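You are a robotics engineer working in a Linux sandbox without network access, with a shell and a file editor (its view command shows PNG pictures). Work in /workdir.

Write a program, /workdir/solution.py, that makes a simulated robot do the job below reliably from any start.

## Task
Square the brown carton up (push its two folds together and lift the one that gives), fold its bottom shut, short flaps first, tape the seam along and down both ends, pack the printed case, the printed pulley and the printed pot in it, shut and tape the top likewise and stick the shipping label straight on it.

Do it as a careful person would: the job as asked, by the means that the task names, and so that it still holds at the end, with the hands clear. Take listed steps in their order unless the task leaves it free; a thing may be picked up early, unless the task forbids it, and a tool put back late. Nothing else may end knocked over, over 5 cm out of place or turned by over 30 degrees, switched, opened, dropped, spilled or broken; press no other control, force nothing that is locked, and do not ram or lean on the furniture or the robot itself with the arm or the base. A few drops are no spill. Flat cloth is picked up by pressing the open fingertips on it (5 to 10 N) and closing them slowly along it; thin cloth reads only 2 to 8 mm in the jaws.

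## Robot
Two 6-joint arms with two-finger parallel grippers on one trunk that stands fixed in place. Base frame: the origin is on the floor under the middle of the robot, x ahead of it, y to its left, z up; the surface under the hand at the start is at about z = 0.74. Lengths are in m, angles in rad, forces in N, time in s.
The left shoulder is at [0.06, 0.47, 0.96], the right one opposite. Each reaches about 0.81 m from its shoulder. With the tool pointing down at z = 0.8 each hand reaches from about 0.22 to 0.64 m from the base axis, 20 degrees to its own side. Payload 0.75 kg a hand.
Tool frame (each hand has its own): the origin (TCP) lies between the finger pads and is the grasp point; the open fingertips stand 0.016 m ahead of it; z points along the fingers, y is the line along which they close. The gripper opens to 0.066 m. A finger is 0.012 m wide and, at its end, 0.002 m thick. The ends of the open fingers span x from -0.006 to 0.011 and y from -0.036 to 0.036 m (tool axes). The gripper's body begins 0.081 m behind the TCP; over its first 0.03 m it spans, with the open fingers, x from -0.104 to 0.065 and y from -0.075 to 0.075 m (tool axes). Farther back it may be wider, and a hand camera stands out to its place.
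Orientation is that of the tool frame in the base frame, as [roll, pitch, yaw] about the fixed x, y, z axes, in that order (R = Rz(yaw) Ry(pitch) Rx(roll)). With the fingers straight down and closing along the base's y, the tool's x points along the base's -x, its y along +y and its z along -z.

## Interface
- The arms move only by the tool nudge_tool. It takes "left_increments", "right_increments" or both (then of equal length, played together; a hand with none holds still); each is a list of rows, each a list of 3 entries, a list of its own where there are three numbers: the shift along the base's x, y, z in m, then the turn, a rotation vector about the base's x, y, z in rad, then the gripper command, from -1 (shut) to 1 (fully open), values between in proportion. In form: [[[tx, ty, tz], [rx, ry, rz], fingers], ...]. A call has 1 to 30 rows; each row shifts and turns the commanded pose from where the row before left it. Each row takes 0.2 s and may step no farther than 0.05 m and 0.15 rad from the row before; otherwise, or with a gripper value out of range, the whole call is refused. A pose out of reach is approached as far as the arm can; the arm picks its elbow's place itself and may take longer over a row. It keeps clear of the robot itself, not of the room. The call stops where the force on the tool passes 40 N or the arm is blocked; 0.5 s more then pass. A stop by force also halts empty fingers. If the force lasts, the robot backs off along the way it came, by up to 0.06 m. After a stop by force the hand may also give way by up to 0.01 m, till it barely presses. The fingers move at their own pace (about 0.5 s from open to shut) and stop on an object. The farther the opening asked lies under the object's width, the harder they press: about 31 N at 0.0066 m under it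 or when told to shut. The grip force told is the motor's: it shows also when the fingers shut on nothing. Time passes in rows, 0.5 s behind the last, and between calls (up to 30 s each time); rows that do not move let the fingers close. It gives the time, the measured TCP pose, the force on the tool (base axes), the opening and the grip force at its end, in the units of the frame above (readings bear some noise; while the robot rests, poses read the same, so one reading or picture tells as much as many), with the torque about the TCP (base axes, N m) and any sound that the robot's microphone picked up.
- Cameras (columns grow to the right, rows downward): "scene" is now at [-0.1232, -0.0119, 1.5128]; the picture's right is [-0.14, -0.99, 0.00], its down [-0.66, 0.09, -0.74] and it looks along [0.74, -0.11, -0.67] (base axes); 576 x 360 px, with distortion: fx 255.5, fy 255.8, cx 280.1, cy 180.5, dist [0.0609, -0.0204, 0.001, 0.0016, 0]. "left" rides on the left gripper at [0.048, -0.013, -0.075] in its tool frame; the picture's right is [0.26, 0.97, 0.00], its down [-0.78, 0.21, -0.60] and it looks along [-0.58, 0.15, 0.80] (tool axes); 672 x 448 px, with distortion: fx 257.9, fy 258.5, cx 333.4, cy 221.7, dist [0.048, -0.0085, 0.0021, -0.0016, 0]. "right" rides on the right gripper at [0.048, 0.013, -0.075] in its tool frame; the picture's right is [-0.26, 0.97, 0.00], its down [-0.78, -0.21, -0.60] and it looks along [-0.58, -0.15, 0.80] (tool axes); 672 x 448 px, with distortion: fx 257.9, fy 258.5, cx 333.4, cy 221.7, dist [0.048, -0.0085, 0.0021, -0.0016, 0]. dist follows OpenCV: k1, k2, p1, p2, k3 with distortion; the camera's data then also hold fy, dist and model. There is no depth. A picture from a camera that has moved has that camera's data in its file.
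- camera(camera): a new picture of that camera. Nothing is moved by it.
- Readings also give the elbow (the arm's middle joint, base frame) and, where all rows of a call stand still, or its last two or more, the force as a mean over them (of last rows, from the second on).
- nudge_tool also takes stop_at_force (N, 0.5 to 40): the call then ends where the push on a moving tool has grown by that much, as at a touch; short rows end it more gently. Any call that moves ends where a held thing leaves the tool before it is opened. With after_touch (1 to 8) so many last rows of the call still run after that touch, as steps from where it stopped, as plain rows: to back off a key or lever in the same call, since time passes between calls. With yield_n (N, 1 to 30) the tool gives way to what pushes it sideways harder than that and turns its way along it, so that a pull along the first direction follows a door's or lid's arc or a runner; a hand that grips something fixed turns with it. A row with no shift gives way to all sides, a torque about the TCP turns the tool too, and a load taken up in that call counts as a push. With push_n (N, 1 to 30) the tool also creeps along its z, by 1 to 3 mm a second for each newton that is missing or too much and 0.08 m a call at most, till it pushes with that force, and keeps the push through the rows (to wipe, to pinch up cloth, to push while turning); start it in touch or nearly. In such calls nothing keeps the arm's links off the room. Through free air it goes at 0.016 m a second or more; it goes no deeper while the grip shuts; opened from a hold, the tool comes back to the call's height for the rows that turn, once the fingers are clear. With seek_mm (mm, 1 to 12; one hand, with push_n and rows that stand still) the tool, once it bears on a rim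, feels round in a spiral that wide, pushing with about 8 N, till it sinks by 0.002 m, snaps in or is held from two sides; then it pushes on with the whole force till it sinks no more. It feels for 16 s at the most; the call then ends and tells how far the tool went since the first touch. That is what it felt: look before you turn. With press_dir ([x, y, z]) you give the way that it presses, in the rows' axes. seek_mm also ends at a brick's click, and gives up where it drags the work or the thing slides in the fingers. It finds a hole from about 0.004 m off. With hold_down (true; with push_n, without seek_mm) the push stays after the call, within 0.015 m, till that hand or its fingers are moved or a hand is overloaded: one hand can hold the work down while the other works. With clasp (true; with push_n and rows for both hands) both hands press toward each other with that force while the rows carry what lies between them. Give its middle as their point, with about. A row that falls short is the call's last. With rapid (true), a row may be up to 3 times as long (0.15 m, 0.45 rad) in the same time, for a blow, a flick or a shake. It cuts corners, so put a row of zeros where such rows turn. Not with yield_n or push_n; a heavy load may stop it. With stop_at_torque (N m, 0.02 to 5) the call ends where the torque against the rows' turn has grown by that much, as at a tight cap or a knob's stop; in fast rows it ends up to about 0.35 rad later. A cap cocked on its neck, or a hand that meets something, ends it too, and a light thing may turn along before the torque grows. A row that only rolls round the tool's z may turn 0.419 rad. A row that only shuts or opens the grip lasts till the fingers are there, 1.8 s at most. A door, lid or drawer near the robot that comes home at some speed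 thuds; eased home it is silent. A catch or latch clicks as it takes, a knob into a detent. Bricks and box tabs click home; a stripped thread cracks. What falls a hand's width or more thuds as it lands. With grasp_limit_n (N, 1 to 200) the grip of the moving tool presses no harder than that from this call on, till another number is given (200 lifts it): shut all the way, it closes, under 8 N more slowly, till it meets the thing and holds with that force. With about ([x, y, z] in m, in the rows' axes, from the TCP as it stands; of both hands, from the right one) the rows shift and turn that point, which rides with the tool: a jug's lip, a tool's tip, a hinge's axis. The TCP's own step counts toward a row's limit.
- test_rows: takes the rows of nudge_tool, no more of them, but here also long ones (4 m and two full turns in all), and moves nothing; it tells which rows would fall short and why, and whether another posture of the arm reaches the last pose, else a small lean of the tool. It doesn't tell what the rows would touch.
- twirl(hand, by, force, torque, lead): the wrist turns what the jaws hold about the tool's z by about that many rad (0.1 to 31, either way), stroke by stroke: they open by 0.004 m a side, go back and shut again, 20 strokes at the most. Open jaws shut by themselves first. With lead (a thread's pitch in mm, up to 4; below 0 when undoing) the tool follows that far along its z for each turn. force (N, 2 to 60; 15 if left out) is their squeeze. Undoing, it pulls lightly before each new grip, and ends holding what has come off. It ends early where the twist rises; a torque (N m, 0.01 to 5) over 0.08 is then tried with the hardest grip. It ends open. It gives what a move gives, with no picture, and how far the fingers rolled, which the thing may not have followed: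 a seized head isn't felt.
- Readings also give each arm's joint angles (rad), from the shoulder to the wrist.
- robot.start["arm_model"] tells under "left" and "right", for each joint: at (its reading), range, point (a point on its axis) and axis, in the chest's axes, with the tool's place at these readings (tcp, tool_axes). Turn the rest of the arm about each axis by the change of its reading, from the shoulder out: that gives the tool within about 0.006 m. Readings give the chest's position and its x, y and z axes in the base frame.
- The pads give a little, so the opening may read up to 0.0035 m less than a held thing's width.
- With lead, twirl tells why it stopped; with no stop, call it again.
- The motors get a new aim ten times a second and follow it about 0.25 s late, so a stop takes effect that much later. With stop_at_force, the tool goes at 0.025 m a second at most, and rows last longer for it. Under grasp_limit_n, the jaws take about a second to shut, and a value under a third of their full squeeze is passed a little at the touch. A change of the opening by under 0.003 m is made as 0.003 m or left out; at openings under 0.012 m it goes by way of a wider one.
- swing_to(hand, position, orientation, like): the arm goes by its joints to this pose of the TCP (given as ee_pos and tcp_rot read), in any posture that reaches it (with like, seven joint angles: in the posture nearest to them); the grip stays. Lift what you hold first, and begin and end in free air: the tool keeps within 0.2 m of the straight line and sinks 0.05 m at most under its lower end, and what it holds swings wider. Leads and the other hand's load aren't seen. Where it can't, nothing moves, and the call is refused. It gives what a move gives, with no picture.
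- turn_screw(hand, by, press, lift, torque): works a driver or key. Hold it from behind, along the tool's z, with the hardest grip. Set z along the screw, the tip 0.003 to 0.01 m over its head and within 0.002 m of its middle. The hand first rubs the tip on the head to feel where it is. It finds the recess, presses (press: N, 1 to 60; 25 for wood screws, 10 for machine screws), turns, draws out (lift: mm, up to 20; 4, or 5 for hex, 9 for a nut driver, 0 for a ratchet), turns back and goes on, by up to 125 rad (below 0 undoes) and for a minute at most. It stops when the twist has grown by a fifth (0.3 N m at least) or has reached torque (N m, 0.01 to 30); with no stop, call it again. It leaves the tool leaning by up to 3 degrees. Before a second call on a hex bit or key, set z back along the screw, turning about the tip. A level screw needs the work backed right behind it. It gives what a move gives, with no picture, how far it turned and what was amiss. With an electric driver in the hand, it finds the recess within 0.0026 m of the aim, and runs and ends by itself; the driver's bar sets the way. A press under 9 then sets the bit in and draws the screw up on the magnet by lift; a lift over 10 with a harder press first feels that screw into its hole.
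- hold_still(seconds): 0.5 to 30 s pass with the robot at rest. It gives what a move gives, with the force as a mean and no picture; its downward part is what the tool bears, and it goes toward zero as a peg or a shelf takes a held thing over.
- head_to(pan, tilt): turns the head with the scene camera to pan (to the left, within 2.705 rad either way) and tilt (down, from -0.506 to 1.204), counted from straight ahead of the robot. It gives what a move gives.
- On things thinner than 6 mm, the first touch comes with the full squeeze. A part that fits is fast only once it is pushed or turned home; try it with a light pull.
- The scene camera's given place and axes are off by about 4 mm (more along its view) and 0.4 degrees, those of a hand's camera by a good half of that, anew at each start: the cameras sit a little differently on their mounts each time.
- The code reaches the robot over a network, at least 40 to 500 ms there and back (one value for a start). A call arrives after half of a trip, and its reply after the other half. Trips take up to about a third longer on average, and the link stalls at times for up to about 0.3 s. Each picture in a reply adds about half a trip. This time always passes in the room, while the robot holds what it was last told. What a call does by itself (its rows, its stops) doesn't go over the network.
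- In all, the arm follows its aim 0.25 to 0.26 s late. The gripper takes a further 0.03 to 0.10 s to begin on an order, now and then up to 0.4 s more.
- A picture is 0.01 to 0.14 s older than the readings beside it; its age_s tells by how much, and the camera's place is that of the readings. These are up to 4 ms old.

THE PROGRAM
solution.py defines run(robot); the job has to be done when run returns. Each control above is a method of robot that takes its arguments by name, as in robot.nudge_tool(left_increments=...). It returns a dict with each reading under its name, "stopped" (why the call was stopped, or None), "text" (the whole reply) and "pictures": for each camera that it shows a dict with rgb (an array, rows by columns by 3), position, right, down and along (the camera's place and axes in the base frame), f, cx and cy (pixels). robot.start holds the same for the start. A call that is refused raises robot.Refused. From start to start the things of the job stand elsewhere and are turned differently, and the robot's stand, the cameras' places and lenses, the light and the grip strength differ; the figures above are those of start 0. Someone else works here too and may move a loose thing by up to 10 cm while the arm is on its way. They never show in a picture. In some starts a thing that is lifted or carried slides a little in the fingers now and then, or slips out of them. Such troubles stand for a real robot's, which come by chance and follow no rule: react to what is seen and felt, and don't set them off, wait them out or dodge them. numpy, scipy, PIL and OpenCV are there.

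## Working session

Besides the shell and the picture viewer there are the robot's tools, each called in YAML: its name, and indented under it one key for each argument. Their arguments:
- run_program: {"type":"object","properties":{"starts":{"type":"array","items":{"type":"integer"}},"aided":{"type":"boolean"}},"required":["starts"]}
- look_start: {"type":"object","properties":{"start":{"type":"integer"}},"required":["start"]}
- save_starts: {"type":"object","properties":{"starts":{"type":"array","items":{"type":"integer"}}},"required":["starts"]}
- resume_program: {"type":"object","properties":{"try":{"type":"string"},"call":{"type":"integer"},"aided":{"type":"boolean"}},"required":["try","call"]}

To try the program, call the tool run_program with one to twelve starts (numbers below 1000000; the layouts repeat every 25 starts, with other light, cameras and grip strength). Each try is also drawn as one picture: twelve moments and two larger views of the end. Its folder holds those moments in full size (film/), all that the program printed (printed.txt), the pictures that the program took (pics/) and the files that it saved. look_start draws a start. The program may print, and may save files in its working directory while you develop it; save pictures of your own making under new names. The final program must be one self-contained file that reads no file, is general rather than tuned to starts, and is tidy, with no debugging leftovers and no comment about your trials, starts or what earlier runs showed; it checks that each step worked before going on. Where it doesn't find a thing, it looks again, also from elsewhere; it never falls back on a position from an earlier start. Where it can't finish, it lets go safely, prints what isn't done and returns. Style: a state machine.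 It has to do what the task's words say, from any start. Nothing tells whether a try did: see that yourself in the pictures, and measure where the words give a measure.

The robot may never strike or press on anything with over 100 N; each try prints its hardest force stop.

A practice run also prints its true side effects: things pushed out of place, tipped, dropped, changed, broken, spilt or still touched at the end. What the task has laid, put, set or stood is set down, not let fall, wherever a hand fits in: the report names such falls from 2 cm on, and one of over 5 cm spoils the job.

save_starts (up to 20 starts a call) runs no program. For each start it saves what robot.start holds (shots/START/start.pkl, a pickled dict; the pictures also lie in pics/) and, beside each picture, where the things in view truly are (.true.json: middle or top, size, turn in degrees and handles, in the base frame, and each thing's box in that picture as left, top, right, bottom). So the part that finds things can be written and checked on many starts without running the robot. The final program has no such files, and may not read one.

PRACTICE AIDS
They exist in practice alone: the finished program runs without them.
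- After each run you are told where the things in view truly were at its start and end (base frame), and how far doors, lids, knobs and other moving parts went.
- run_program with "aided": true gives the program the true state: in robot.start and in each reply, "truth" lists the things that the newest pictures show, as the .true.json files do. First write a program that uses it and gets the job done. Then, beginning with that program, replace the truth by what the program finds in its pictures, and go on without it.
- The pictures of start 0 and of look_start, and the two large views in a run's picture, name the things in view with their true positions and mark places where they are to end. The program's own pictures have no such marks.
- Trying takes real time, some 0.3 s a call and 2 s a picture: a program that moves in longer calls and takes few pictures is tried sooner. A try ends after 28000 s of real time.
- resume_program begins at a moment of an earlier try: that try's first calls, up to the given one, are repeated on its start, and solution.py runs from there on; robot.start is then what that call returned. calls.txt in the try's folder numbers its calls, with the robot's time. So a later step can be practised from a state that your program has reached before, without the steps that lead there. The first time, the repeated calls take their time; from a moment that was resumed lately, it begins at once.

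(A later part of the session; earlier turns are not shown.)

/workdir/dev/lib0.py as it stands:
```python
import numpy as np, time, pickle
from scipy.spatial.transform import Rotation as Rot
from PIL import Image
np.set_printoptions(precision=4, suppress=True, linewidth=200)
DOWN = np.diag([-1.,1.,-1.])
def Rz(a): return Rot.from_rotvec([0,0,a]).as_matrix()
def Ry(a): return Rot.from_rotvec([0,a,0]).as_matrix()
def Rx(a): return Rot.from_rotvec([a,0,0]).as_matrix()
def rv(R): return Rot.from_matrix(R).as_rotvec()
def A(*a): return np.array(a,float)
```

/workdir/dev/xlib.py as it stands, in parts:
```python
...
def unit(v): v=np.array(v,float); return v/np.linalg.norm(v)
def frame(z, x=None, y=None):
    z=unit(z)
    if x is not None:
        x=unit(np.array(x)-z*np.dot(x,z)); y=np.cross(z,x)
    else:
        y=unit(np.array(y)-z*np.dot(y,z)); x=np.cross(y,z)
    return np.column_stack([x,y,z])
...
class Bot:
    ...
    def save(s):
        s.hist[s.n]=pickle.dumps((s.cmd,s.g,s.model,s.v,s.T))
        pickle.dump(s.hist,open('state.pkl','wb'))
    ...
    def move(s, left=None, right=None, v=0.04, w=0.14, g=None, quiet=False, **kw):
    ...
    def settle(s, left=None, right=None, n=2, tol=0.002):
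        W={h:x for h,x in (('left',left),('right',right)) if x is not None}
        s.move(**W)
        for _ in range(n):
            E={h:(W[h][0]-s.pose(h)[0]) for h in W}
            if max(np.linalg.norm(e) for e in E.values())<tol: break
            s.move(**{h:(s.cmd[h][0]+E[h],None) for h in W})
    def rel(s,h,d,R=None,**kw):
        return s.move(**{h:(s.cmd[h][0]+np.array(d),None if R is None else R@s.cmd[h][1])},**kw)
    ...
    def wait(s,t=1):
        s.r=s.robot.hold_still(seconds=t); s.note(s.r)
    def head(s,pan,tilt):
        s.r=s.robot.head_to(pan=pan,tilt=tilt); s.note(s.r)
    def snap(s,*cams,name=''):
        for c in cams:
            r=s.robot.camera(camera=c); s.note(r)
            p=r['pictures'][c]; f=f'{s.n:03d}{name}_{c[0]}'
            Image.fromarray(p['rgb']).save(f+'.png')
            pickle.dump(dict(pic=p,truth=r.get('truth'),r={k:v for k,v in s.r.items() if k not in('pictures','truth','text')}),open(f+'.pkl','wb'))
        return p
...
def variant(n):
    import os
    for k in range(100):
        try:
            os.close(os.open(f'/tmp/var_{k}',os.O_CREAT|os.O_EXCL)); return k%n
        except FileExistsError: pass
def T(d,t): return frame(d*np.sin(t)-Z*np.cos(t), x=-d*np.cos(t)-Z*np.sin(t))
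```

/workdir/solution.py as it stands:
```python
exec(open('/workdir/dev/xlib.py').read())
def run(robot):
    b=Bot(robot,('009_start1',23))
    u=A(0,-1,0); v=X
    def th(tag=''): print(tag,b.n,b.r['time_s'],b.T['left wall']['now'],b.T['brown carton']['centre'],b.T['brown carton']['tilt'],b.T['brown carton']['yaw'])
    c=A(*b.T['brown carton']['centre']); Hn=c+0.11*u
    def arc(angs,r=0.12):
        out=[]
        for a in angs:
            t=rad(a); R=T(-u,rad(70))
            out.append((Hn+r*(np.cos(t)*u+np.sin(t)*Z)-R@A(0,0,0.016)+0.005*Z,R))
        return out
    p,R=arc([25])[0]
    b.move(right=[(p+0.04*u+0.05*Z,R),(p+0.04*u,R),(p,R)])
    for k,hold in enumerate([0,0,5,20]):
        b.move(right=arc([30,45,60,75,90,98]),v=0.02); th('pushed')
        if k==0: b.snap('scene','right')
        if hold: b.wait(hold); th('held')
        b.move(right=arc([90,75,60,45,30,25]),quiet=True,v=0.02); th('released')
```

View /workdir/runs/007_start1/film.png

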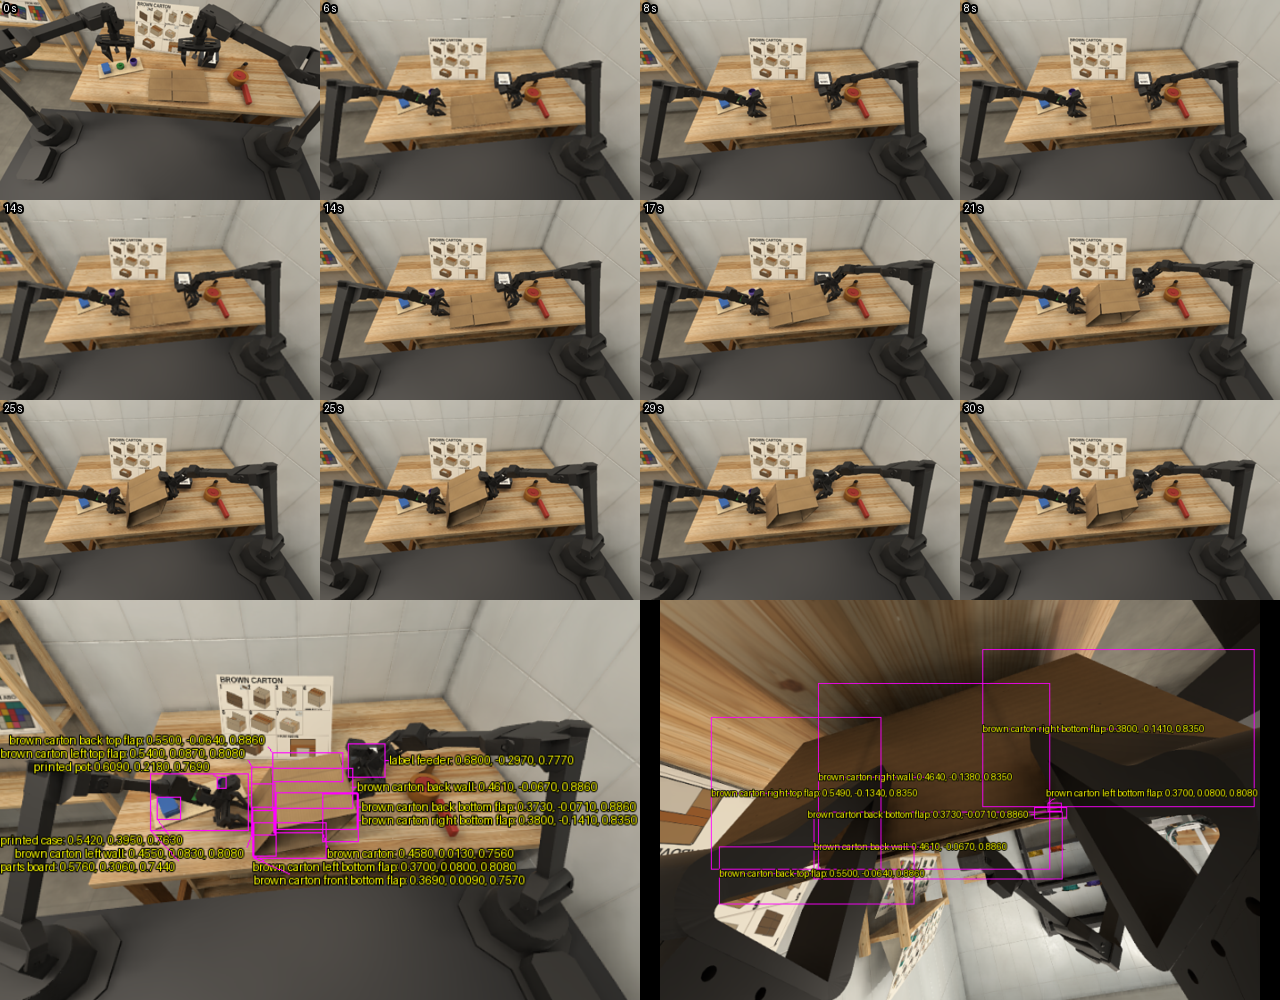

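```bash
cd /workdir; cat runs/007_start1/solution.py; cat runs/007_start1/printed.txt; cat dev/mont.py; cat dev/vis0.py; python3 dev/mont.py /tmp/m.png 2 1.3 n runs/003_start0/sheet2.png runs/003_start0/sheet3.png runs/003_start0/gun1.png runs/003_start0/gun2.png runs/003_start0/gun3.png runs/003_start0/gun4.png
```

```text
exec(open('/workdir/dev/xlib.py').read())
def run(robot):
    b=Bot(robot)
    b.head(-0.1,0.85)
    c=A(*b.T['brown carton']['centre']); c[2]=0.74; a=rad(b.T['brown carton']['yaw'])
    u=A(np.cos(a),np.sin(a),0); v=np.cross(Z,u)
    b.v.update(c=c,u=u,v=v)
    def T(d,t): return frame(d*np.sin(t)-Z*np.cos(t), x=-d*np.cos(t)-Z*np.sin(t))
    RL=T(u,rad(45)); RR=T(-u,rad(10))
    tipL=RL@A(0.011,0,0.016); tipR=RR@A(-0.006,0,0.016)
    L0=c-0.11*u; R0=c+0.26*u
    b.move(left=(L0-0.03*u-tipL+0.08*Z,RL), right=(R0+0.02*u-tipR+0.08*Z,RR))
    b.move(left=(L0-0.03*u-tipL+0.01*Z,RL), right=(R0+0.02*u-tipR+0.01*Z,RR))
    b.move(left=(L0-0.03*u-tipL-0.012*Z,RL), right=(R0+0.02*u-tipR-0.012*Z,RR),v=0.01)
    b.snap('left','right','scene')
    b.move(left=(L0-0.005*u-tipL-0.012*Z,RL), right=(R0-0.0*u-tipR-0.010*Z,RR),v=0.01); b.state()
    b.move(right=(R0-0.012*u-tipR-0.008*Z,RR),v=0.01); b.state()
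    b.snap('left','right')
    Hn=c+0.11*u
    for th in [10,20,35,50,70,90,105]:
        t=rad(th); r=0.135
        R=T(-u,rad(10+th*0.3))
        p=Hn+r*(np.cos(t)*u+np.sin(t)*Z)-R@A(-0.006,0,0.016)
        b.move(right=(p,R),v=0.012); b.state()
        if th in (20,50,90): b.snap('scene')
    b.snap('left','right','scene')
    b.rel('right',0.08*u+0.02*Z); b.state(); b.wait(2); b.state()
    b.snap('scene')
#2 l [0.442 0.131 0.84 ] e[-5.  2.  1.] a[-0.  1. -0.] F[-9.  4.  2.] w0.0661 0.0
#2 r [ 0.455 -0.304  0.841] e[-7. -0.  6.] a[0. 2. 0.] F[-8. -2.  3.] w0.0661 0.1
#3 l [0.442 0.13  0.771] e[-5.  2.  2.] a[-0.  1. -1.] F[-7.  4.  4.] w0.0661 0.1
#3 r [ 0.46  -0.303  0.774] e[-2.  1.  9.] a[1. 1. 0.] F[2. 1. 3.] w0.0661 0.0
#4 l [0.444 0.13  0.754] e[-3.  2.  7.] a[-1.  1. -1.] F[-12.   7.  12.] w0.065 0.1
#4 r [ 0.462 -0.303  0.76 ] e[-1.  1. 17.] a[ 1.  1. -0.] F[-11.  -5.  22.] w0.0633 0.0
#8 l [0.454 0.115 0.755] e[ 6. 11.  8.] a[-1.  1.  0.] F[-8. 16. 14.] w0.0658 0.1
#8 r [ 0.465 -0.298  0.76 ] e[  3. -15.  15.] a[ 0.  1. -2.] F[-16. -16.  26.] w0.0641 0.0
   #8 t=9.5 [brown carton [0.452, -0.015, 0.742] y-88.0 t0] KBF=0 KW=178 FBF=0 LBF=0 LW=2 KTF=0 LTF=0 FTF=0 RW=2 RTF=-0 
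#9 r [ 0.466 -0.288  0.76 ] e[  5. -17.  13.] a[ 0.  1. -2.] F[ -8. -15.  18.] w0.0655 0.1
   #9 t=10.5 [brown carton [0.452, -0.015, 0.742] y-88.0 t0] KBF=0 KW=178 FBF=0 LBF=0 LW=2 KTF=0 LTF=0 FTF=0 RW=2 RTF=-0 
#12 r [ 0.455 -0.278  0.766] e[ -6. -11. -11.] a[-1.  3. -1.] F[10. -4. -7.] w0.0661 0.1
   #12 t=12.7 [brown carton [0.45, -0.008, 0.743] y-90.0 t1] KBF=0 KW=178 FBF=0 LBF=0 LW=2 KTF=0 LTF=0 FTF=0 RW=2 RBF=-0 
#13 r [ 0.456 -0.276  0.787] e[ -5. -14. -13.] a[-2.  4. -2.] F[ 4. -8. -5.] w0.0661 0.1
   #13 t=13.8 [brown carton [0.45, -0.009, 0.749] y-90.0 t4] KBF=0 KW=178 FBF=0 LBF=0 LW=2 KTF=0 LTF=0 FTF=0 RW=2 RBF=-0 
#15 r [ 0.458 -0.272  0.815] e[ -2. -26. -15.] a[-2.  4. -1.] F[  0. -18.  -2.] w0.0658 0.1
   #15 t=15.5 [brown carton [0.45, -0.007, 0.757] y-90.0 t8] KBF=0 KW=178 FBF=0 LBF=0 LW=2 KTF=0 LTF=0 FTF=0 RW=2 RBF=-0 
#16 r [ 0.463 -0.264  0.84 ] e[  4. -40. -15.] a[-4.  3. -1.] F[ -3. -29.   0.] w0.0658 0.0
   #16 t=16.9 [brown carton [0.454, -0.002, 0.765] y-89.0 t12] KBF=0 KW=178 FBF=0 LBF=0 LW=2 KTF=0 LTF=0 FTF=0 RW=2 RBF=-0 
  STOP stopped in row 4 (right hand): the force on the tool passed its limit at 40 N (the readings are from after the stop); the commanded pose is now the measured one
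#18 r [ 0.478 -0.254  0.86 ] e[0. 0. 0.] a[0. 0. 0.] F[5. 1. 0.] w0.0661 0.1
  >> stops so far: 1, the hardest at 40 N
   #18 t=18.9 [brown carton [0.461, 0.007, 0.77] y-89.0 t15] KBF=0 KW=178 FBF=0 LBF=0 LW=2 KTF=0 LTF=0 FTF=0 RW=2 RBF=-0 
  STOP stopped in row 9 (right hand): the force on the tool passed its limit at 40 N (the readings are from after the stop); the commanded pose is now the measured one
#19 r [ 0.481 -0.21   0.878] e[0. 0. 0.] a[0. 0. 0.] F[2. 1. 3.] w0.0661 0.0
  >> stops so far: 2, the hardest at 40 N
   #19 t=21.2 [brown carton [0.468, 0.013, 0.744] y-90.0 t1] KBF=0 KW=133 FBF=0 LBF=0 LW=47 KTF=0 LTF=0 FTF=0 RW=47 RBF=-0 
#21 r [ 0.465 -0.108  0.903] e[10. -3. 24.] a[ 2. -3. -1.] F[-4. -4.  6.] w0.0661 0.1
  >> stops so far: 2, the hardest at 40 N
   #21 t=24.0 [brown carton [0.456, 0.01, 0.742] y-90.0 t0] KBF=0 KW=84 FBF=1 LBF=0 LW=96 KTF=0 LTF=0 FTF=0 RW=96 RBF=-0 
#25 r [ 0.456 -0.185  0.884] e[ -2.  -0. -14.] a[-0.  2. -0.] F[10.  4. -4.] w0.0661 0.0
  >> stops so far: 2, the hardest at 40 N
   #25 t=26.5 [brown carton [0.458, 0.013, 0.757] y-88.0 t8] KBF=0 KW=130 FBF=1 LBF=0 LW=50 KTF=-0 LTF=0 FTF=0 RW=50 RTF=-0 RBF=0 
   #26 t=29.2 [brown carton [0.458, 0.013, 0.756] y-88.0 t8] KBF=0 KW=130 FBF=1 LBF=0 LW=50 KTF=0 LTF=0 FTF=0 RW=50 RTF=-0 RBF=0 
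#!/usr/bin/env python3
"""mont.py out cols scale rot files..."""
import sys
from PIL import Image, ImageDraw
out,cols,scale,rot=sys.argv[1],int(sys.argv[2]),float(sys.argv[3]),sys.argv[4]
ims=[]
for f in sys.argv[5:]:
    im=Image.open(f).convert('RGB')
    if rot=='r' or (rot=='a' and im.size==(672,448)): im=im.rotate(180)
    im=im.resize((int(im.width*scale),int(im.height*scale)),Image.LANCZOS)
    ImageDraw.Draw(im).text((3,3),f.split('/')[-1],fill=(255,255,0))
    ims.append(im)
w=max(i.width for i in ims); h=max(i.height for i in ims)
rows=(len(ims)+cols-1)//cols
W=Image.new('RGB',(w*cols,h*rows))
for k,i in enumerate(ims): W.paste(i,(w*(k%cols),h*(k//cols)))
W.save(out)
import cv2
class Cam:
    def __init__(s,p):
        s.rgb=p['rgb']; s.p=np.array(p['position'],float)
        s.R=Rot.from_matrix(np.column_stack([p['right'],p['down'],p['along']])).as_matrix()
        s.Kmat=np.array([[p['f'],0,p['cx']],[0,p.get('fy',p['f']),p['cy']],[0,0,1.]]); s.dist=np.array(p.get('dist',np.zeros(5)),float)
        s.h,s.w=s.rgb.shape[:2]
        s.img=cv2.undistort(s.rgb,s.Kmat,s.dist)
    def proj(s,P,R=None,p=None):
        c=(np.asarray(P)-(s.p if p is None else p))@(s.R if R is None else R)
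        return c[...,:2]/np.maximum(c[...,2:],1e-3)*[s.Kmat[0,0],s.Kmat[1,1]]+s.Kmat[:2,2]
    def ray(s,uv):
        d=(np.asarray(uv,float)-s.Kmat[:2,2])/[s.Kmat[0,0],s.Kmat[1,1]]
        return np.concatenate([d,np.ones(d.shape[:-1]+(1,))],-1)@s.R.T
    def onz(s,uv,z):
        d=s.ray(uv); return s.p+d*((z-s.p[2])/d[...,2:])
def ortho(cam,z,x0=0.2,x1=0.8,y0=-0.6,y1=0.6,res=0.001):
    xs=np.arange(x1,x0,-res); ys=np.arange(y1,y0,-res)
    P=np.stack(np.broadcast_arrays(xs[:,None],ys[None,:],z),-1)
    uv=cam.proj(P).astype(np.float32)
    return cv2.remap(cam.img,uv[...,0],uv[...,1],cv2.INTER_CUBIC)
```

View /tmp/m.png

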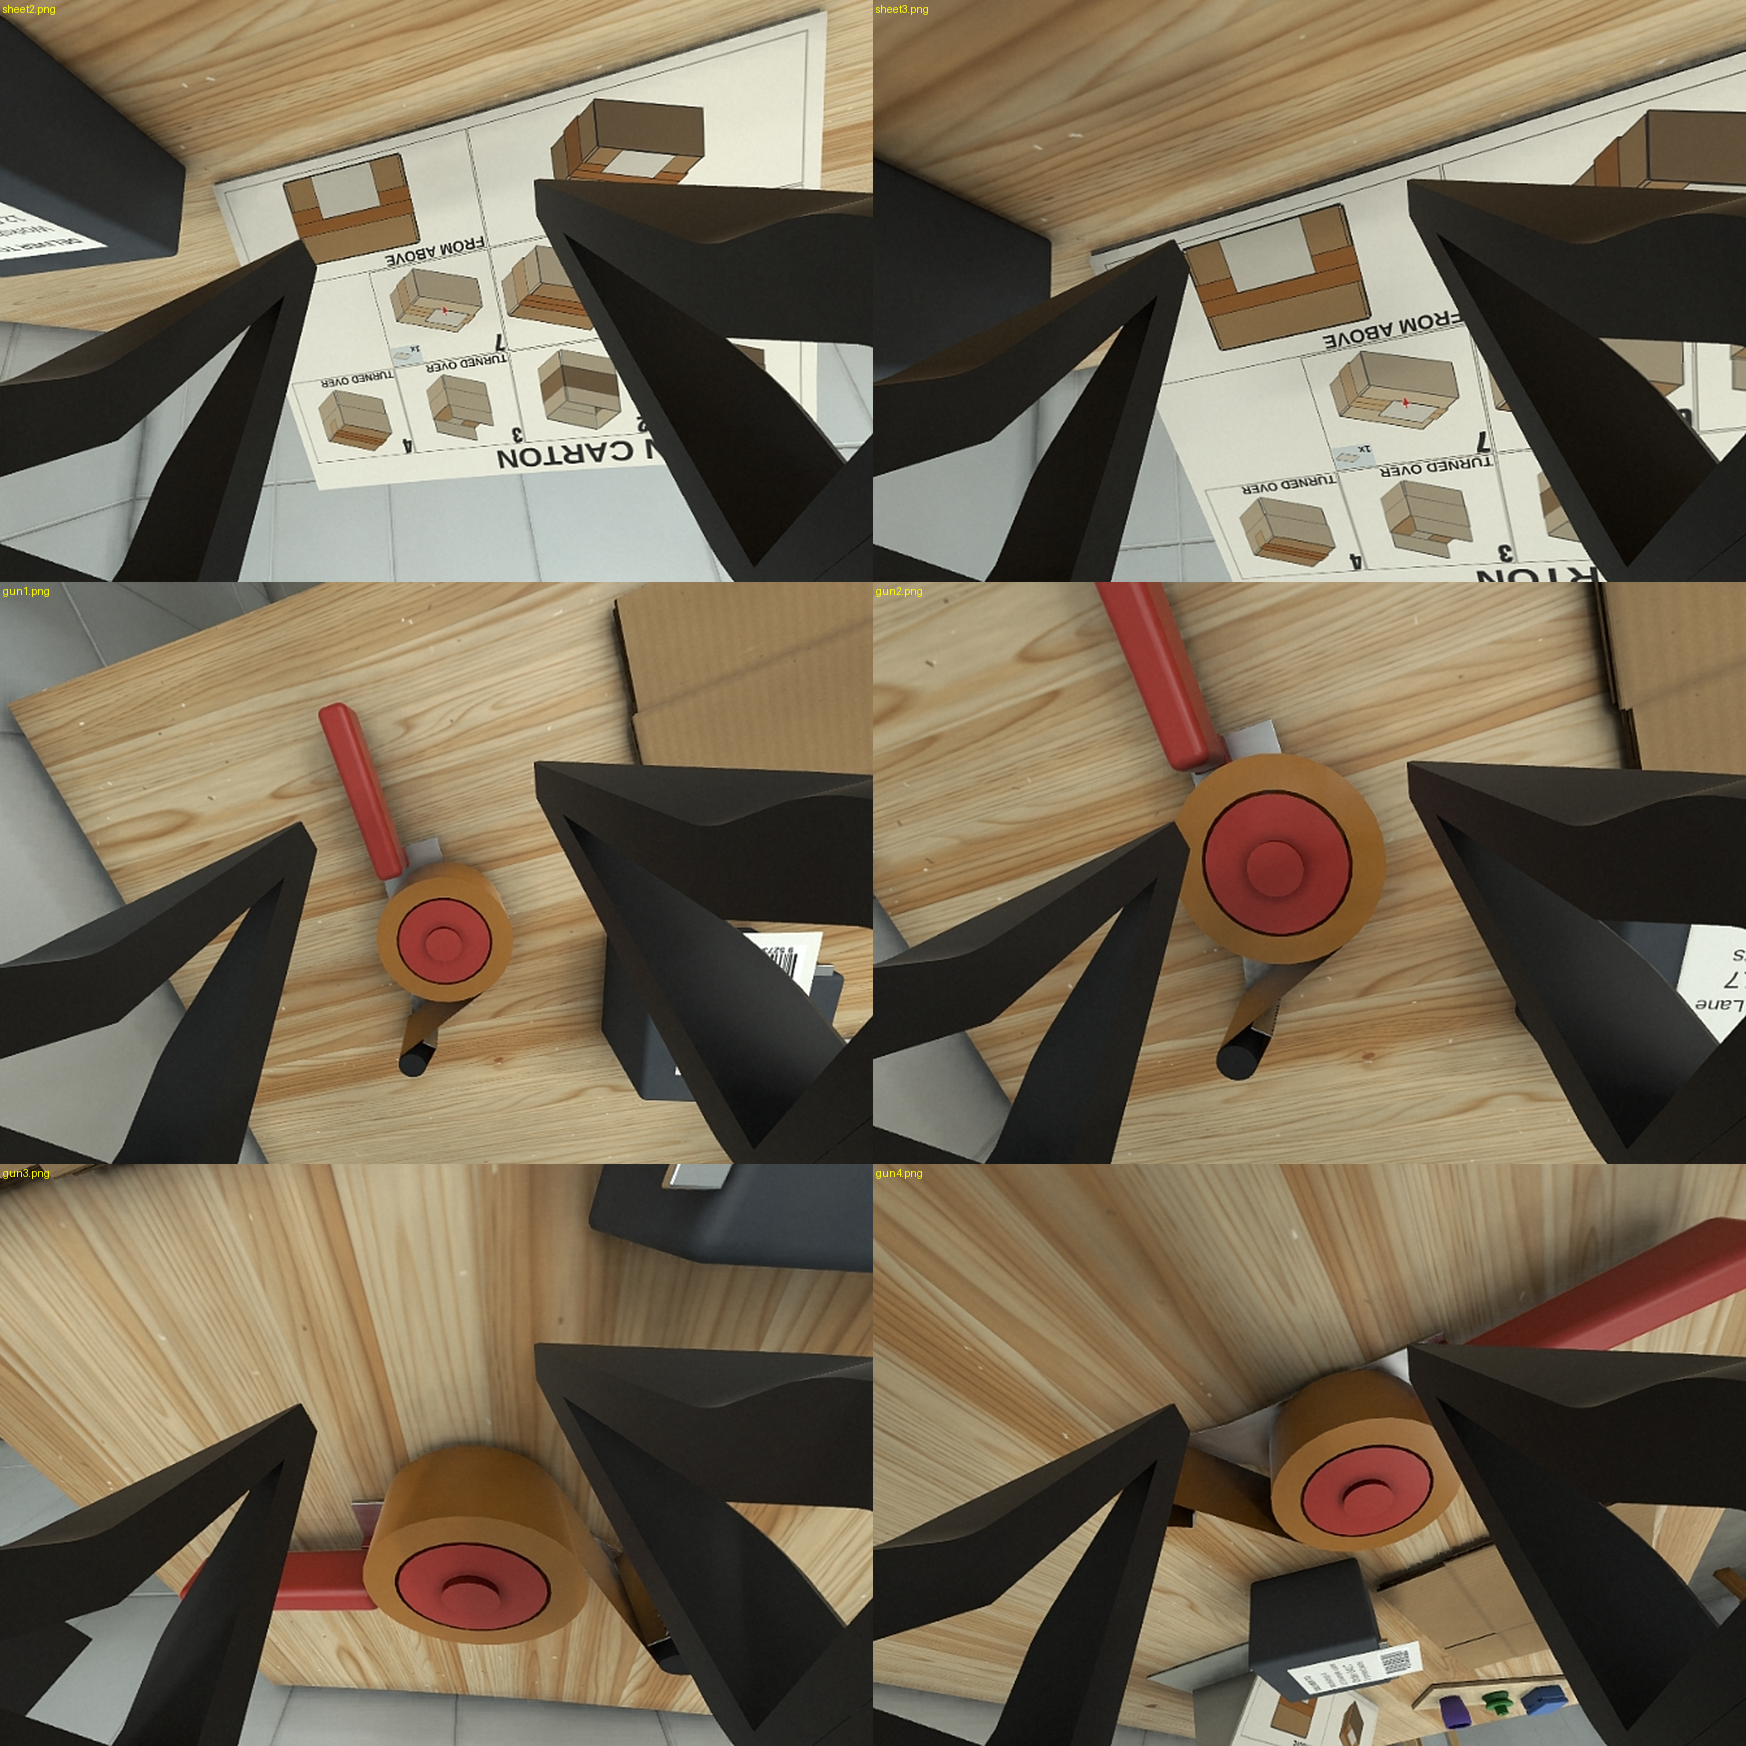

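```bash
cd /workdir; python3 - <<'E'
import json,glob
for s in (1,2,3,4):
    seen=set()
    for f in glob.glob(f'shots/{s}/pics/*.true.json'):
        for t in json.load(open(f))['things']:
            if ('gun' in t['name'] or 'tape' in t['name'] or 'label' in t['name']) and t['name'] not in seen:
                seen.add(t['name']); print(s,t)
E
rm -f /tmp/var_*
cat > solution.py <<'E'
exec(open('/workdir/dev/xlib.py').read())
def run(robot):
    b=Bot(robot); k=variant(3); tilt=[0,25,45][k]; print('tilt',tilt)
    b.head(-0.25,0.85); b.snap('scene')
    G=[t for n,t in b.T.items() if 'gun' in n][0]; name=G['name']
    def gs(): print('   gun',{k:v for k,v in b.T[name].items() if k not in('name','box')})
    gs()
    hp=A(*G['handles'][0]); a=rad(G['yaw']); d=A(np.cos(a),np.sin(a),0)
    R=T(d,rad(tilt)); p=hp+d*(0.035 if tilt==0 else 0.04); p[2]=0.769
    z=R[:,2]
    b.move(left=(A(0.35,0.3,1.05),DOWN),right=(p-0.1*z,R))
    b.snap('right')
    b.settle(right=(p,R)); b.snap('right')
    b.move(g={'right':-1}); b.wait(0.5); gs()
    b.rel('right',0.03*Z,v=0.01); gs()
    b.rel('right',0.12*Z,v=0.02); gs(); b.snap('right','scene')
    b.wait(3); gs()
    b.v['R']=R; b.v['d']=d; b.v['name']=name; b.save()
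    # gun frame in the base: nose down, roller axis along +y
    G0=frame(Z,x=d)
    G1=frame(-unit(A(1,1,0)),x=-Z)
    R1=G1@G0.T@R
    b.move(right=(A(0.33,-0.15,1.05),R1)); gs(); b.snap('right','scene')
    b.wait(3); gs()
E
```

```text
1 {'name': 'shipping label', 'centre': [0.654, -0.294, 0.815], 'size': [0.076, 0.114, 0.0], 'yaw': -97.0, 'tilt': 0, 'foot_top_z': [0.814, 0.816], 'box': [367, 93, 388, 115]}
2 {'name': 'shipping label', 'centre': [0.664, -0.221, 0.815], 'size': [0.076, 0.114, 0.0], 'yaw': -66.0, 'tilt': 0, 'foot_top_z': [0.814, 0.816], 'box': [304, 88, 334, 110]}
2 {'name': 'red tape gun', 'centre': [0.465, -0.415, 0.769], 'size': [0.307, 0.125, 0.058], 'yaw': 0.0, 'tilt': 0, 'foot_top_z': [0.74, 0.798], 'handles': [[0.371, -0.433, 0.769]], 'box': [354, 107, 398, 177]}
3 {'name': 'shipping label', 'centre': [0.625, -0.279, 0.815], 'size': [0.076, 0.114, 0.0], 'yaw': -83.0, 'tilt': 0, 'foot_top_z': [0.814, 0.816], 'box': [348, 173, 370, 193]}
3 {'name': 'label feeder', 'centre': [0.651, -0.276, 0.777], 'size': [0.12, 0.118, 0.075], 'yaw': -83.0, 'tilt': 0, 'foot_top_z': [0.74, 0.815], 'box': [339, 169, 372, 199]}
4 {'name': 'shipping label', 'centre': [0.61, -0.289, 0.815], 'size': [0.076, 0.114, 0.0], 'yaw': -94.0, 'tilt': 0, 'foot_top_z': [0.814, 0.816], 'box': [337, 166, 357, 183]}
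4 {'name': 'label feeder', 'centre': [0.636, -0.291, 0.777], 'size': [0.12, 0.118, 0.075], 'yaw': -94.0, 'tilt': 0, 'foot_top_z': [0.74, 0.815], 'box': [328, 161, 359, 189]}
```

run_program:
  starts: [1,26,51]
  aided: true

```text
start 1: the program crashed; ended at 2 s after 2 calls; force stops 0; side effects: none; picture: runs/012_start1/film.png
truly, at the start (base frame, m): brown carton middle [0.452, -0.015, 0.742], turned -88.0 degrees; printed case middle [0.542, 0.395, 0.763], turned -153.0 degrees; brown carton inside top [0.407, -0.016, 0.818], turned -88.0 degrees; printed pulley middle [0.576, 0.306, 0.764], turned -159.0 degrees; printed pot middle [0.609, 0.218, 0.769], turned -159.0 degrees; shipping label middle [0.654, -0.294, 0.815], turned -97.0 degrees; brown carton back bottom flap middle [0.368, -0.168, 0.751], turned to 0.0 degrees (shut 90.0, open 0.0); brown carton back wall middle [0.457, -0.165, 0.751], turned to 178.0 degrees (shut 90.0, open 0.0); brown carton front bottom flap middle [0.363, -0.018, 0.742], turned to 0.0 degrees (shut 90.0, open 0.0); brown carton left bottom flap middle [0.366, 0.017, 0.748], turned to 0.0 degrees (shut 90.0, open 0.0); brown carton left wall middle [0.451, 0.02, 0.748], turned to 2.0 degrees (shut 90.0, open 0.0); parts board middle [0.576, 0.306, 0.744], turned -159.0 degrees; brown carton back top flap middle [0.546, -0.162, 0.751], turned to 0.0 degrees (shut 90.0, open 0.0); brown carton left top flap middle [0.535, 0.023, 0.748], turned to 0.0 degrees (shut 90.0, open 0.0); brown carton front top flap middle [0.541, -0.012, 0.742], turned to 0.0 degrees (shut 90.0, open 0.0)
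truly, at the end (base frame, m): brown carton middle [0.452, -0.015, 0.742], turned -88.0 degrees; printed case middle [0.542, 0.395, 0.763], turned -153.0 degrees; brown carton inside top [0.407, -0.016, 0.818], turned -88.0 degrees; printed pulley middle [0.576, 0.306, 0.764], turned -159.0 degrees; printed pot middle [0.609, 0.218, 0.769], turned -159.0 degrees; shipping label middle [0.654, -0.294, 0.815], turned -97.0 degrees; brown carton back bottom flap middle [0.368, -0.168, 0.751], turned to 0.0 degrees (shut 90.0, open 0.0); brown carton back wall middle [0.457, -0.165, 0.751], turned to 178.0 degrees (shut 90.0, open 0.0); brown carton front bottom flap middle [0.363, -0.018, 0.742], turned to 0.0 degrees (shut 90.0, open 0.0); brown carton left bottom flap middle [0.366, 0.017, 0.748], turned to 0.0 degrees (shut 90.0, open 0.0); brown carton left wall middle [0.451, 0.02, 0.748], turned to 2.0 degrees (shut 90.0, open 0.0); parts board middle [0.576, 0.306, 0.744], turned -159.0 degrees; brown carton back top flap middle [0.546, -0.162, 0.751], turned to 0.0 degrees (shut 90.0, open 0.0); brown carton left top flap middle [0.535, 0.023, 0.748], turned to 0.0 degrees (shut 90.0, open 0.0); brown carton front top flap middle [0.541, -0.012, 0.742], turned to 0.0 degrees (shut 90.0, open 0.0)
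truly, parts that move: brown carton back bottom flap turns from 90 (shut) to 0 (open) degrees: 0 at the start, 0 to 0 on the way, 0 at the end; brown carton back wall turns from 90 (shut) to 0 (open) degrees: 178 at the start, 178 to 178 on the way, 178 at the end; brown carton front bottom flap turns from 90 (shut) to 0 (open) degrees: 0 at the start, 0 to 0 on the way, 0 at the end; brown carton left bottom flap turns from 90 (shut) to 0 (open) degrees: 0 at the start, 0 to 0 on the way, 0 at the end; brown carton left wall turns from 90 (shut) to 0 (open) degrees: 2 at the start, 2 to 2 on the way, 2 at the end; brown carton back top flap turns from 90 (shut) to 0 (open) degrees: 0 at the start, 0 to 0 on the way, 0 at the end; brown carton left top flap turns from 90 (shut) to 0 (open) degrees: 0 at the start, 0 to 0 on the way, 0 at the end; brown carton front top flap turns from 90 (shut) to 0 (open) degrees: 0 at the start, 0 to 0 on the way, 0 at the end
tilt 25
Traceback (most recent call last):
  File "solution.py", line 5, in run
    G=[t for n,t in b.T.items() if 'gun' in n][0]; name=G['name']
      ~~~~~~~~~~~~~~~~~~~~~~~~~~~~~~~~~~~~~~~~^^^
IndexError: list index out of range

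start 26: the program crashed; ended at 2 s after 2 calls; force stops 0; side effects: none; picture: runs/012_start26/film.png
truly, at the start (base frame, m): brown carton middle [0.452, -0.015, 0.742], turned -88.0 degrees; printed case middle [0.542, 0.395, 0.763], turned -153.0 degrees; brown carton inside top [0.407, -0.016, 0.818], turned -88.0 degrees; printed pulley middle [0.576, 0.306, 0.764], turned -159.0 degrees; printed pot middle [0.609, 0.218, 0.769], turned -159.0 degrees; shipping label middle [0.654, -0.294, 0.815], turned -97.0 degrees; brown carton front bottom flap middle [0.363, -0.018, 0.742], turned to 0.0 degrees (shut 90.0, open 0.0); brown carton left bottom flap middle [0.366, 0.017, 0.748], turned to 0.0 degrees (shut 90.0, open 0.0); brown carton back bottom flap middle [0.368, -0.168, 0.751], turned to 0.0 degrees (shut 90.0, open 0.0); brown carton left wall middle [0.451, 0.02, 0.748], turned to 2.0 degrees (shut 90.0, open 0.0); brown carton back wall middle [0.457, -0.165, 0.751], turned to 178.0 degrees (shut 90.0, open 0.0); brown carton left top flap middle [0.535, 0.023, 0.748], turned to 0.0 degrees (shut 90.0, open 0.0); brown carton front top flap middle [0.541, -0.012, 0.742], turned to 0.0 degrees (shut 90.0, open 0.0); brown carton back top flap middle [0.546, -0.162, 0.751], turned to 0.0 degrees (shut 90.0, open 0.0); parts board middle [0.576, 0.306, 0.744], turned -159.0 degrees
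truly, at the end (base frame, m): brown carton middle [0.452, -0.015, 0.742], turned -88.0 degrees; printed case middle [0.542, 0.395, 0.763], turned -153.0 degrees; brown carton inside top [0.407, -0.016, 0.818], turned -88.0 degrees; printed pulley middle [0.576, 0.306, 0.764], turned -159.0 degrees; printed pot middle [0.609, 0.218, 0.769], turned -159.0 degrees; shipping label middle [0.654, -0.294, 0.815], turned -97.0 degrees; brown carton front bottom flap middle [0.363, -0.018, 0.742], turned to 0.0 degrees (shut 90.0, open 0.0); brown carton left bottom flap middle [0.366, 0.017, 0.748], turned to 0.0 degrees (shut 90.0, open 0.0); brown carton back bottom flap middle [0.368, -0.168, 0.751], turned to 0.0 degrees (shut 90.0, open 0.0); brown carton left wall middle [0.451, 0.02, 0.748], turned to 2.0 degrees (shut 90.0, open 0.0); brown carton back wall middle [0.457, -0.165, 0.751], turned to 178.0 degrees (shut 90.0, open 0.0); brown carton left top flap middle [0.535, 0.023, 0.748], turned to 0.0 degrees (shut 90.0, open 0.0); brown carton front top flap middle [0.541, -0.012, 0.742], turned to 0.0 degrees (shut 90.0, open 0.0); brown carton back top flap middle [0.546, -0.162, 0.751], turned to 0.0 degrees (shut 90.0, open 0.0); parts board middle [0.576, 0.306, 0.744], turned -159.0 degrees
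truly, parts that move: brown carton front bottom flap turns from 90 (shut) to 0 (open) degrees: 0 at the start, 0 to 0 on the way, 0 at the end; brown carton left bottom flap turns from 90 (shut) to 0 (open) degrees: 0 at the start, 0 to 0 on the way, 0 at the end; brown carton back bottom flap turns from 90 (shut) to 0 (open) degrees: 0 at the start, 0 to 0 on the way, 0 at the end; brown carton left wall turns from 90 (shut) to 0 (open) degrees: 2 at the start, 2 to 2 on the way, 2 at the end; brown carton back wall turns from 90 (shut) to 0 (open) degrees: 178 at the start, 178 to 178 on the way, 178 at the end; brown carton left top flap turns from 90 (shut) to 0 (open) degrees: 0 at the start, 0 to 0 on the way, 0 at the end; brown carton front top flap turns from 90 (shut) to 0 (open) degrees: 0 at the start, 0 to 0 on the way, 0 at the end; brown carton back top flap turns from 90 (shut) to 0 (open) degrees: 0 at the start, 0 to 0 on the way, 0 at the end
tilt 45
Traceback (most recent call last):
  File "solution.py", line 5, in run
    G=[t for n,t in b.T.items() if 'gun' in n][0]; name=G['name']
      ~~~~~~~~~~~~~~~~~~~~~~~~~~~~~~~~~~~~~~~~^^^
IndexError: list index out of range

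start 51: the program crashed; ended at 1 s after 2 calls; force stops 0; side effects: none; picture: runs/012_start51/film.png
truly, at the start (base frame, m): brown carton middle [0.452, -0.015, 0.742], turned -88.0 degrees; printed case middle [0.542, 0.395, 0.763], turned -153.0 degrees; brown carton inside top [0.407, -0.016, 0.818], turned -88.0 degrees; printed pulley middle [0.576, 0.306, 0.764], turned -159.0 degrees; printed pot middle [0.609, 0.218, 0.769], turned -159.0 degrees; shipping label middle [0.654, -0.294, 0.815], turned -97.0 degrees; brown carton back bottom flap middle [0.368, -0.168, 0.751], turned to 0.0 degrees (shut 90.0, open 0.0); brown carton back wall middle [0.457, -0.165, 0.751], turned to 178.0 degrees (shut 90.0, open 0.0); brown carton front bottom flap middle [0.363, -0.018, 0.742], turned to 0.0 degrees (shut 90.0, open 0.0); brown carton left bottom flap middle [0.366, 0.017, 0.748], turned to 0.0 degrees (shut 90.0, open 0.0); brown carton left wall middle [0.451, 0.02, 0.748], turned to 2.0 degrees (shut 90.0, open 0.0); brown carton back top flap middle [0.546, -0.162, 0.751], turned to 0.0 degrees (shut 90.0, open 0.0); brown carton front top flap middle [0.541, -0.012, 0.742], turned to 0.0 degrees (shut 90.0, open 0.0); brown carton left top flap middle [0.535, 0.023, 0.748], turned to 0.0 degrees (shut 90.0, open 0.0); parts board middle [0.576, 0.306, 0.744], turned -159.0 degrees
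truly, at the end (base frame, m): brown carton middle [0.452, -0.015, 0.742], turned -88.0 degrees; printed case middle [0.542, 0.395, 0.763], turned -153.0 degrees; brown carton inside top [0.407, -0.016, 0.818], turned -88.0 degrees; printed pulley middle [0.576, 0.306, 0.764], turned -159.0 degrees; printed pot middle [0.609, 0.218, 0.769], turned -159.0 degrees; shipping label middle [0.654, -0.294, 0.815], turned -97.0 degrees; brown carton back bottom flap middle [0.368, -0.168, 0.751], turned to 0.0 degrees (shut 90.0, open 0.0); brown carton back wall middle [0.457, -0.165, 0.751], turned to 178.0 degrees (shut 90.0, open 0.0); brown carton front bottom flap middle [0.363, -0.018, 0.742], turned to 0.0 degrees (shut 90.0, open 0.0); brown carton left bottom flap middle [0.366, 0.017, 0.748], turned to 0.0 degrees (shut 90.0, open 0.0); brown carton left wall middle [0.451, 0.02, 0.748], turned to 2.0 degrees (shut 90.0, open 0.0); brown carton back top flap middle [0.546, -0.162, 0.751], turned to 0.0 degrees (shut 90.0, open 0.0); brown carton front top flap middle [0.541, -0.012, 0.742], turned to 0.0 degrees (shut 90.0, open 0.0); brown carton left top flap middle [0.535, 0.023, 0.748], turned to 0.0 degrees (shut 90.0, open 0.0); parts board middle [0.576, 0.306, 0.744], turned -159.0 degrees
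truly, parts that move: brown carton back bottom flap turns from 90 (shut) to 0 (open) degrees: 0 at the start, 0 to 0 on the way, 0 at the end; brown carton back wall turns from 90 (shut) to 0 (open) degrees: 178 at the start, 178 to 178 on the way, 178 at the end; brown carton front bottom flap turns from 90 (shut) to 0 (open) degrees: 0 at the start, 0 to 0 on the way, 0 at the end; brown carton left bottom flap turns from 90 (shut) to 0 (open) degrees: 0 at the start, 0 to 0 on the way, 0 at the end; brown carton left wall turns from 90 (shut) to 0 (open) degrees: 2 at the start, 2 to 2 on the way, 2 at the end; brown carton back top flap turns from 90 (shut) to 0 (open) degrees: 0 at the start, 0 to 0 on the way, 0 at the end; brown carton front top flap turns from 90 (shut) to 0 (open) degrees: 0 at the start, 0 to 0 on the way, 0 at the end; brown carton left top flap turns from 90 (shut) to 0 (open) degrees: 0 at the start, 0 to 0 on the way, 0 at the end
tilt 0
Traceback (most recent call last):
  File "solution.py", line 5, in run
    G=[t for n,t in b.T.items() if 'gun' in n][0]; name=G['name']
      ~~~~~~~~~~~~~~~~~~~~~~~~~~~~~~~~~~~~~~~~^^^
IndexError: list index out of range
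```

```bash
cd /workdir; cat > solution.py <<'E'
exec(open('/workdir/dev/xlib.py').read())
def run(robot):
    b=Bot(robot); name='red tape gun'
    b.move(left=(A(0.3,0.3,1.05),DOWN),right=(A(0.33,-0.33,1.0),DOWN),quiet=True)
    b.head(-0.25,0.85); b.snap('right')
    def gs(): print('   gun',[b.T[name].get(k) for k in ('centre','yaw','tilt','handles','size')], name in b.seen)
    gs(); G=b.T[name]
    hp=A(*G['handles'][0]); a=rad(G['yaw']); d=A(np.cos(a),np.sin(a),0)
    b.v.update(hp=hp,d=d); b.save(); print('n',b.n)
    R=T(d,rad(0)); p=hp+d*0.035; p[2]=0.766
    z=R[:,2]
    b.move(right=(p-0.1*z,R))
    b.snap('right')
    b.settle(right=(p,R)); b.snap('right')
    b.move(g={'right':-1}); b.wait(0.5); gs()
    b.rel('right',0.03*Z,v=0.01); gs()
    b.rel('right',0.12*Z,v=0.02); gs(); b.snap('right','scene')
    b.wait(3); gs()
    G0=frame(Z,x=d)
    G1=frame(-unit(A(1,1,0)),x=-Z)
    R1=G1@G0.T@R
    b.move(right=(A(0.33,-0.15,1.05),R1)); gs(); b.snap('right','scene')
    b.wait(3); gs(); print(b.r['text'])
E
```

```text
(no output)
```

run_program:
  starts: [1]
  aided: true

```text
start 1: the program ran to its end; ended at 28 s after 19 calls; force stops 0; side effects: pc gun is still touched; picture: runs/013_start1/film.png
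truly, at the start (base frame, m): brown carton middle [0.452, -0.015, 0.742], turned -88.0 degrees; printed case middle [0.542, 0.395, 0.763], turned -153.0 degrees; brown carton inside top [0.407, -0.016, 0.818], turned -88.0 degrees; printed pulley middle [0.576, 0.306, 0.764], turned -159.0 degrees; printed pot middle [0.609, 0.218, 0.769], turned -159.0 degrees; shipping label middle [0.654, -0.294, 0.815], turned -97.0 degrees; brown carton back bottom flap middle [0.368, -0.168, 0.751], turned to 0.0 degrees (shut 90.0, open 0.0); brown carton back wall middle [0.457, -0.165, 0.751], turned to 178.0 degrees (shut 90.0, open 0.0); brown carton front bottom flap middle [0.363, -0.018, 0.742], turned to 0.0 degrees (shut 90.0, open 0.0); brown carton left bottom flap middle [0.366, 0.017, 0.748], turned to 0.0 degrees (shut 90.0, open 0.0); brown carton left wall middle [0.451, 0.02, 0.748], turned to 2.0 degrees (shut 90.0, open 0.0); parts board middle [0.576, 0.306, 0.744], turned -159.0 degrees; brown carton back top flap middle [0.546, -0.162, 0.751], turned to 0.0 degrees (shut 90.0, open 0.0); brown carton left top flap middle [0.535, 0.023, 0.748], turned to 0.0 degrees (shut 90.0, open 0.0); brown carton front top flap middle [0.541, -0.012, 0.742], turned to 0.0 degrees (shut 90.0, open 0.0)
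truly, at the end (base frame, m): brown carton middle [0.452, -0.015, 0.742], turned -88.0 degrees; printed case middle [0.542, 0.395, 0.763], turned -153.0 degrees; brown carton inside top [0.407, -0.016, 0.818], turned -88.0 degrees; printed pulley middle [0.576, 0.306, 0.764], turned -159.0 degrees; printed pot middle [0.609, 0.218, 0.769], turned -159.0 degrees; shipping label middle [0.654, -0.294, 0.815], turned -97.0 degrees; red tape gun middle [0.361, -0.148, 0.99], turned 46.0 degrees; brown carton back bottom flap middle [0.368, -0.168, 0.751], turned to 0.0 degrees (shut 90.0, open 0.0); brown carton back wall middle [0.457, -0.165, 0.751], turned to 178.0 degrees (shut 90.0, open 0.0); brown carton front bottom flap middle [0.363, -0.018, 0.742], turned to 0.0 degrees (shut 90.0, open 0.0); brown carton left bottom flap middle [0.366, 0.017, 0.748], turned to 0.0 degrees (shut 90.0, open 0.0); brown carton back top flap middle [0.546, -0.162, 0.751], turned to 0.0 degrees (shut 90.0, open 0.0); brown carton left wall middle [0.451, 0.02, 0.748], turned to 2.0 degrees (shut 90.0, open 0.0); brown carton front top flap middle [0.541, -0.012, 0.742], turned to 0.0 degrees (shut 90.0, open 0.0); brown carton left top flap middle [0.535, 0.023, 0.748], turned to 0.0 degrees (shut 90.0, open 0.0); parts board middle [0.576, 0.306, 0.744], turned -159.0 degrees
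truly, parts that move: brown carton back bottom flap turns from 90 (shut) to 0 (open) degrees: 0 at the start, 0 to 0 on the way, 0 at the end; brown carton back wall turns from 90 (shut) to 0 (open) degrees: 178 at the start, 178 to 178 on the way, 178 at the end; brown carton front bottom flap turns from 90 (shut) to 0 (open) degrees: 0 at the start, 0 to 0 on the way, 0 at the end; brown carton left bottom flap turns from 90 (shut) to 0 (open) degrees: 0 at the start, 0 to 0 on the way, 0 at the end; brown carton left wall turns from 90 (shut) to 0 (open) degrees: 2 at the start, 2 to 2 on the way, 2 at the end; brown carton back top flap turns from 90 (shut) to 0 (open) degrees: 0 at the start, 0 to 0 on the way, 0 at the end; brown carton left top flap turns from 90 (shut) to 0 (open) degrees: 0 at the start, 0 to 0 on the way, 0 at the end; brown carton front top flap turns from 90 (shut) to 0 (open) degrees: 0 at the start, 0 to 0 on the way, 0 at the end
   gun [[0.487, -0.476, 0.769], -1.0, 0, [[0.393, -0.492, 0.769]], [0.307, 0.125, 0.058]] True
n 3
#4 r [ 0.422 -0.494  0.869] e[-6. -1.  3.] a[1. 0. 0.] F[-8.  1.  1.] w0.0661 0.1
#6 r [ 0.428 -0.494  0.775] e[-0. -2.  9.] a[ 1. -1. -0.] F[ 1. -1.  3.] w0.0661 0.0
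#7 r [ 0.428 -0.494  0.766] e[-1. -2.  9.] a[ 1. -1. -0.] F[1. 0. 5.] w0.0661 0.0
#9 r [ 0.427 -0.493  0.764] e[-1. -2.  7.] a[ 1. -1. -0.] F[ 0. -0.  6.] w0.0218 21.1
   gun [[0.487, -0.475, 0.769], -1.0, 0, [[0.393, -0.491, 0.769]], [0.307, 0.125, 0.058]] True
#11 r [ 0.418 -0.492  0.778] e[-10.  -1.  -9.] a[ 1.  2. -0.] F[  4.  -0. -10.] w0.0218 20.7
   gun [[0.477, -0.475, 0.778], -1.0, 4, [[0.384, -0.491, 0.785]], [0.307, 0.125, 0.058]] True
#12 r [ 0.42  -0.492  0.895] e[ -8.  -1. -12.] a[ 1.  2. -0.] F[  1.  -1. -11.] w0.0218 20.9
   gun [[0.474, -0.478, 0.856], -3.0, 41, [[0.403, -0.491, 0.918]], [0.307, 0.125, 0.058]] True
   gun [[0.474, -0.478, 0.858], -4.0, 41, [[0.403, -0.491, 0.92]], [0.307, 0.125, 0.058]] True
  !! IK right 0.0762 elbow 1.89 wrist 0.75 [ 0.95 -0.16  2.55  3.05  0.84 -0.15]
#16 r [ 0.335 -0.172  1.04 ] e[  5. -22. -10.] a[-7.  0.  4.] F[-1. -3. -1.] w0.0216 20.6
  >> right hand out of reach, approached as far as the arm can: row 19 (row 19: joint 4 at its end (1 is at the shoulder); short by 0.019 m and 0.122 rad)
   gun [[0.361, -0.149, 0.99], 46.0, 119, [[0.315, -0.171, 1.07]], [0.307, 0.125, 0.058]] True
   gun [[0.361, -0.148, 0.99], 46.0, 120, [[0.315, -0.171, 1.07]], [0.307, 0.125, 0.058]] True
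time_s: 27.4
left_ee_pos: [0.3014, 0.2994, 1.049]
left_tcp_rot: [3.14, -0.005, 3.142]
left_ft_force: [2.1, -2.3, -0.4]
left_mean force: [2.76, -2.32, -0.2]
left_moment: [0.0, -0.03, -0.02]
left_gripper_width: 0.0661
left_grasp_force: 0.2
left_joint angles: [0.614, -0.204, 0.0, 1.833, 0.002, 1.52, 0.614]
left_elbow: [0.058, 0.4719, 1.2659]
right_ee_pos: [0.3345, -0.1717, 1.0403]
right_tcp_rot: [2.438, -1.455, 1.56]
right_ft_force: [-1.2, -2.9, -2.0]
right_mean force: [-1.02, -2.95, -1.98]
right_moment: [-0.18, 0.28, 0.04]
right_gripper_width: 0.0218
right_grasp_force: 20.8
right_joint angles: [0.801, -0.229, 0.0, 2.564, 3.058, 0.679, -0.014]
right_elbow: [0.053, -0.4769, 1.2661]
chest position: [0.0002, 0.0, 0.96]
chest axes: [[1.0, 0.0, -0.0001], [0.0, 1.0, 0.0], [0.0001, 0.0, 1.0]]
head pan, tilt: [-0.248, 0.852]
```

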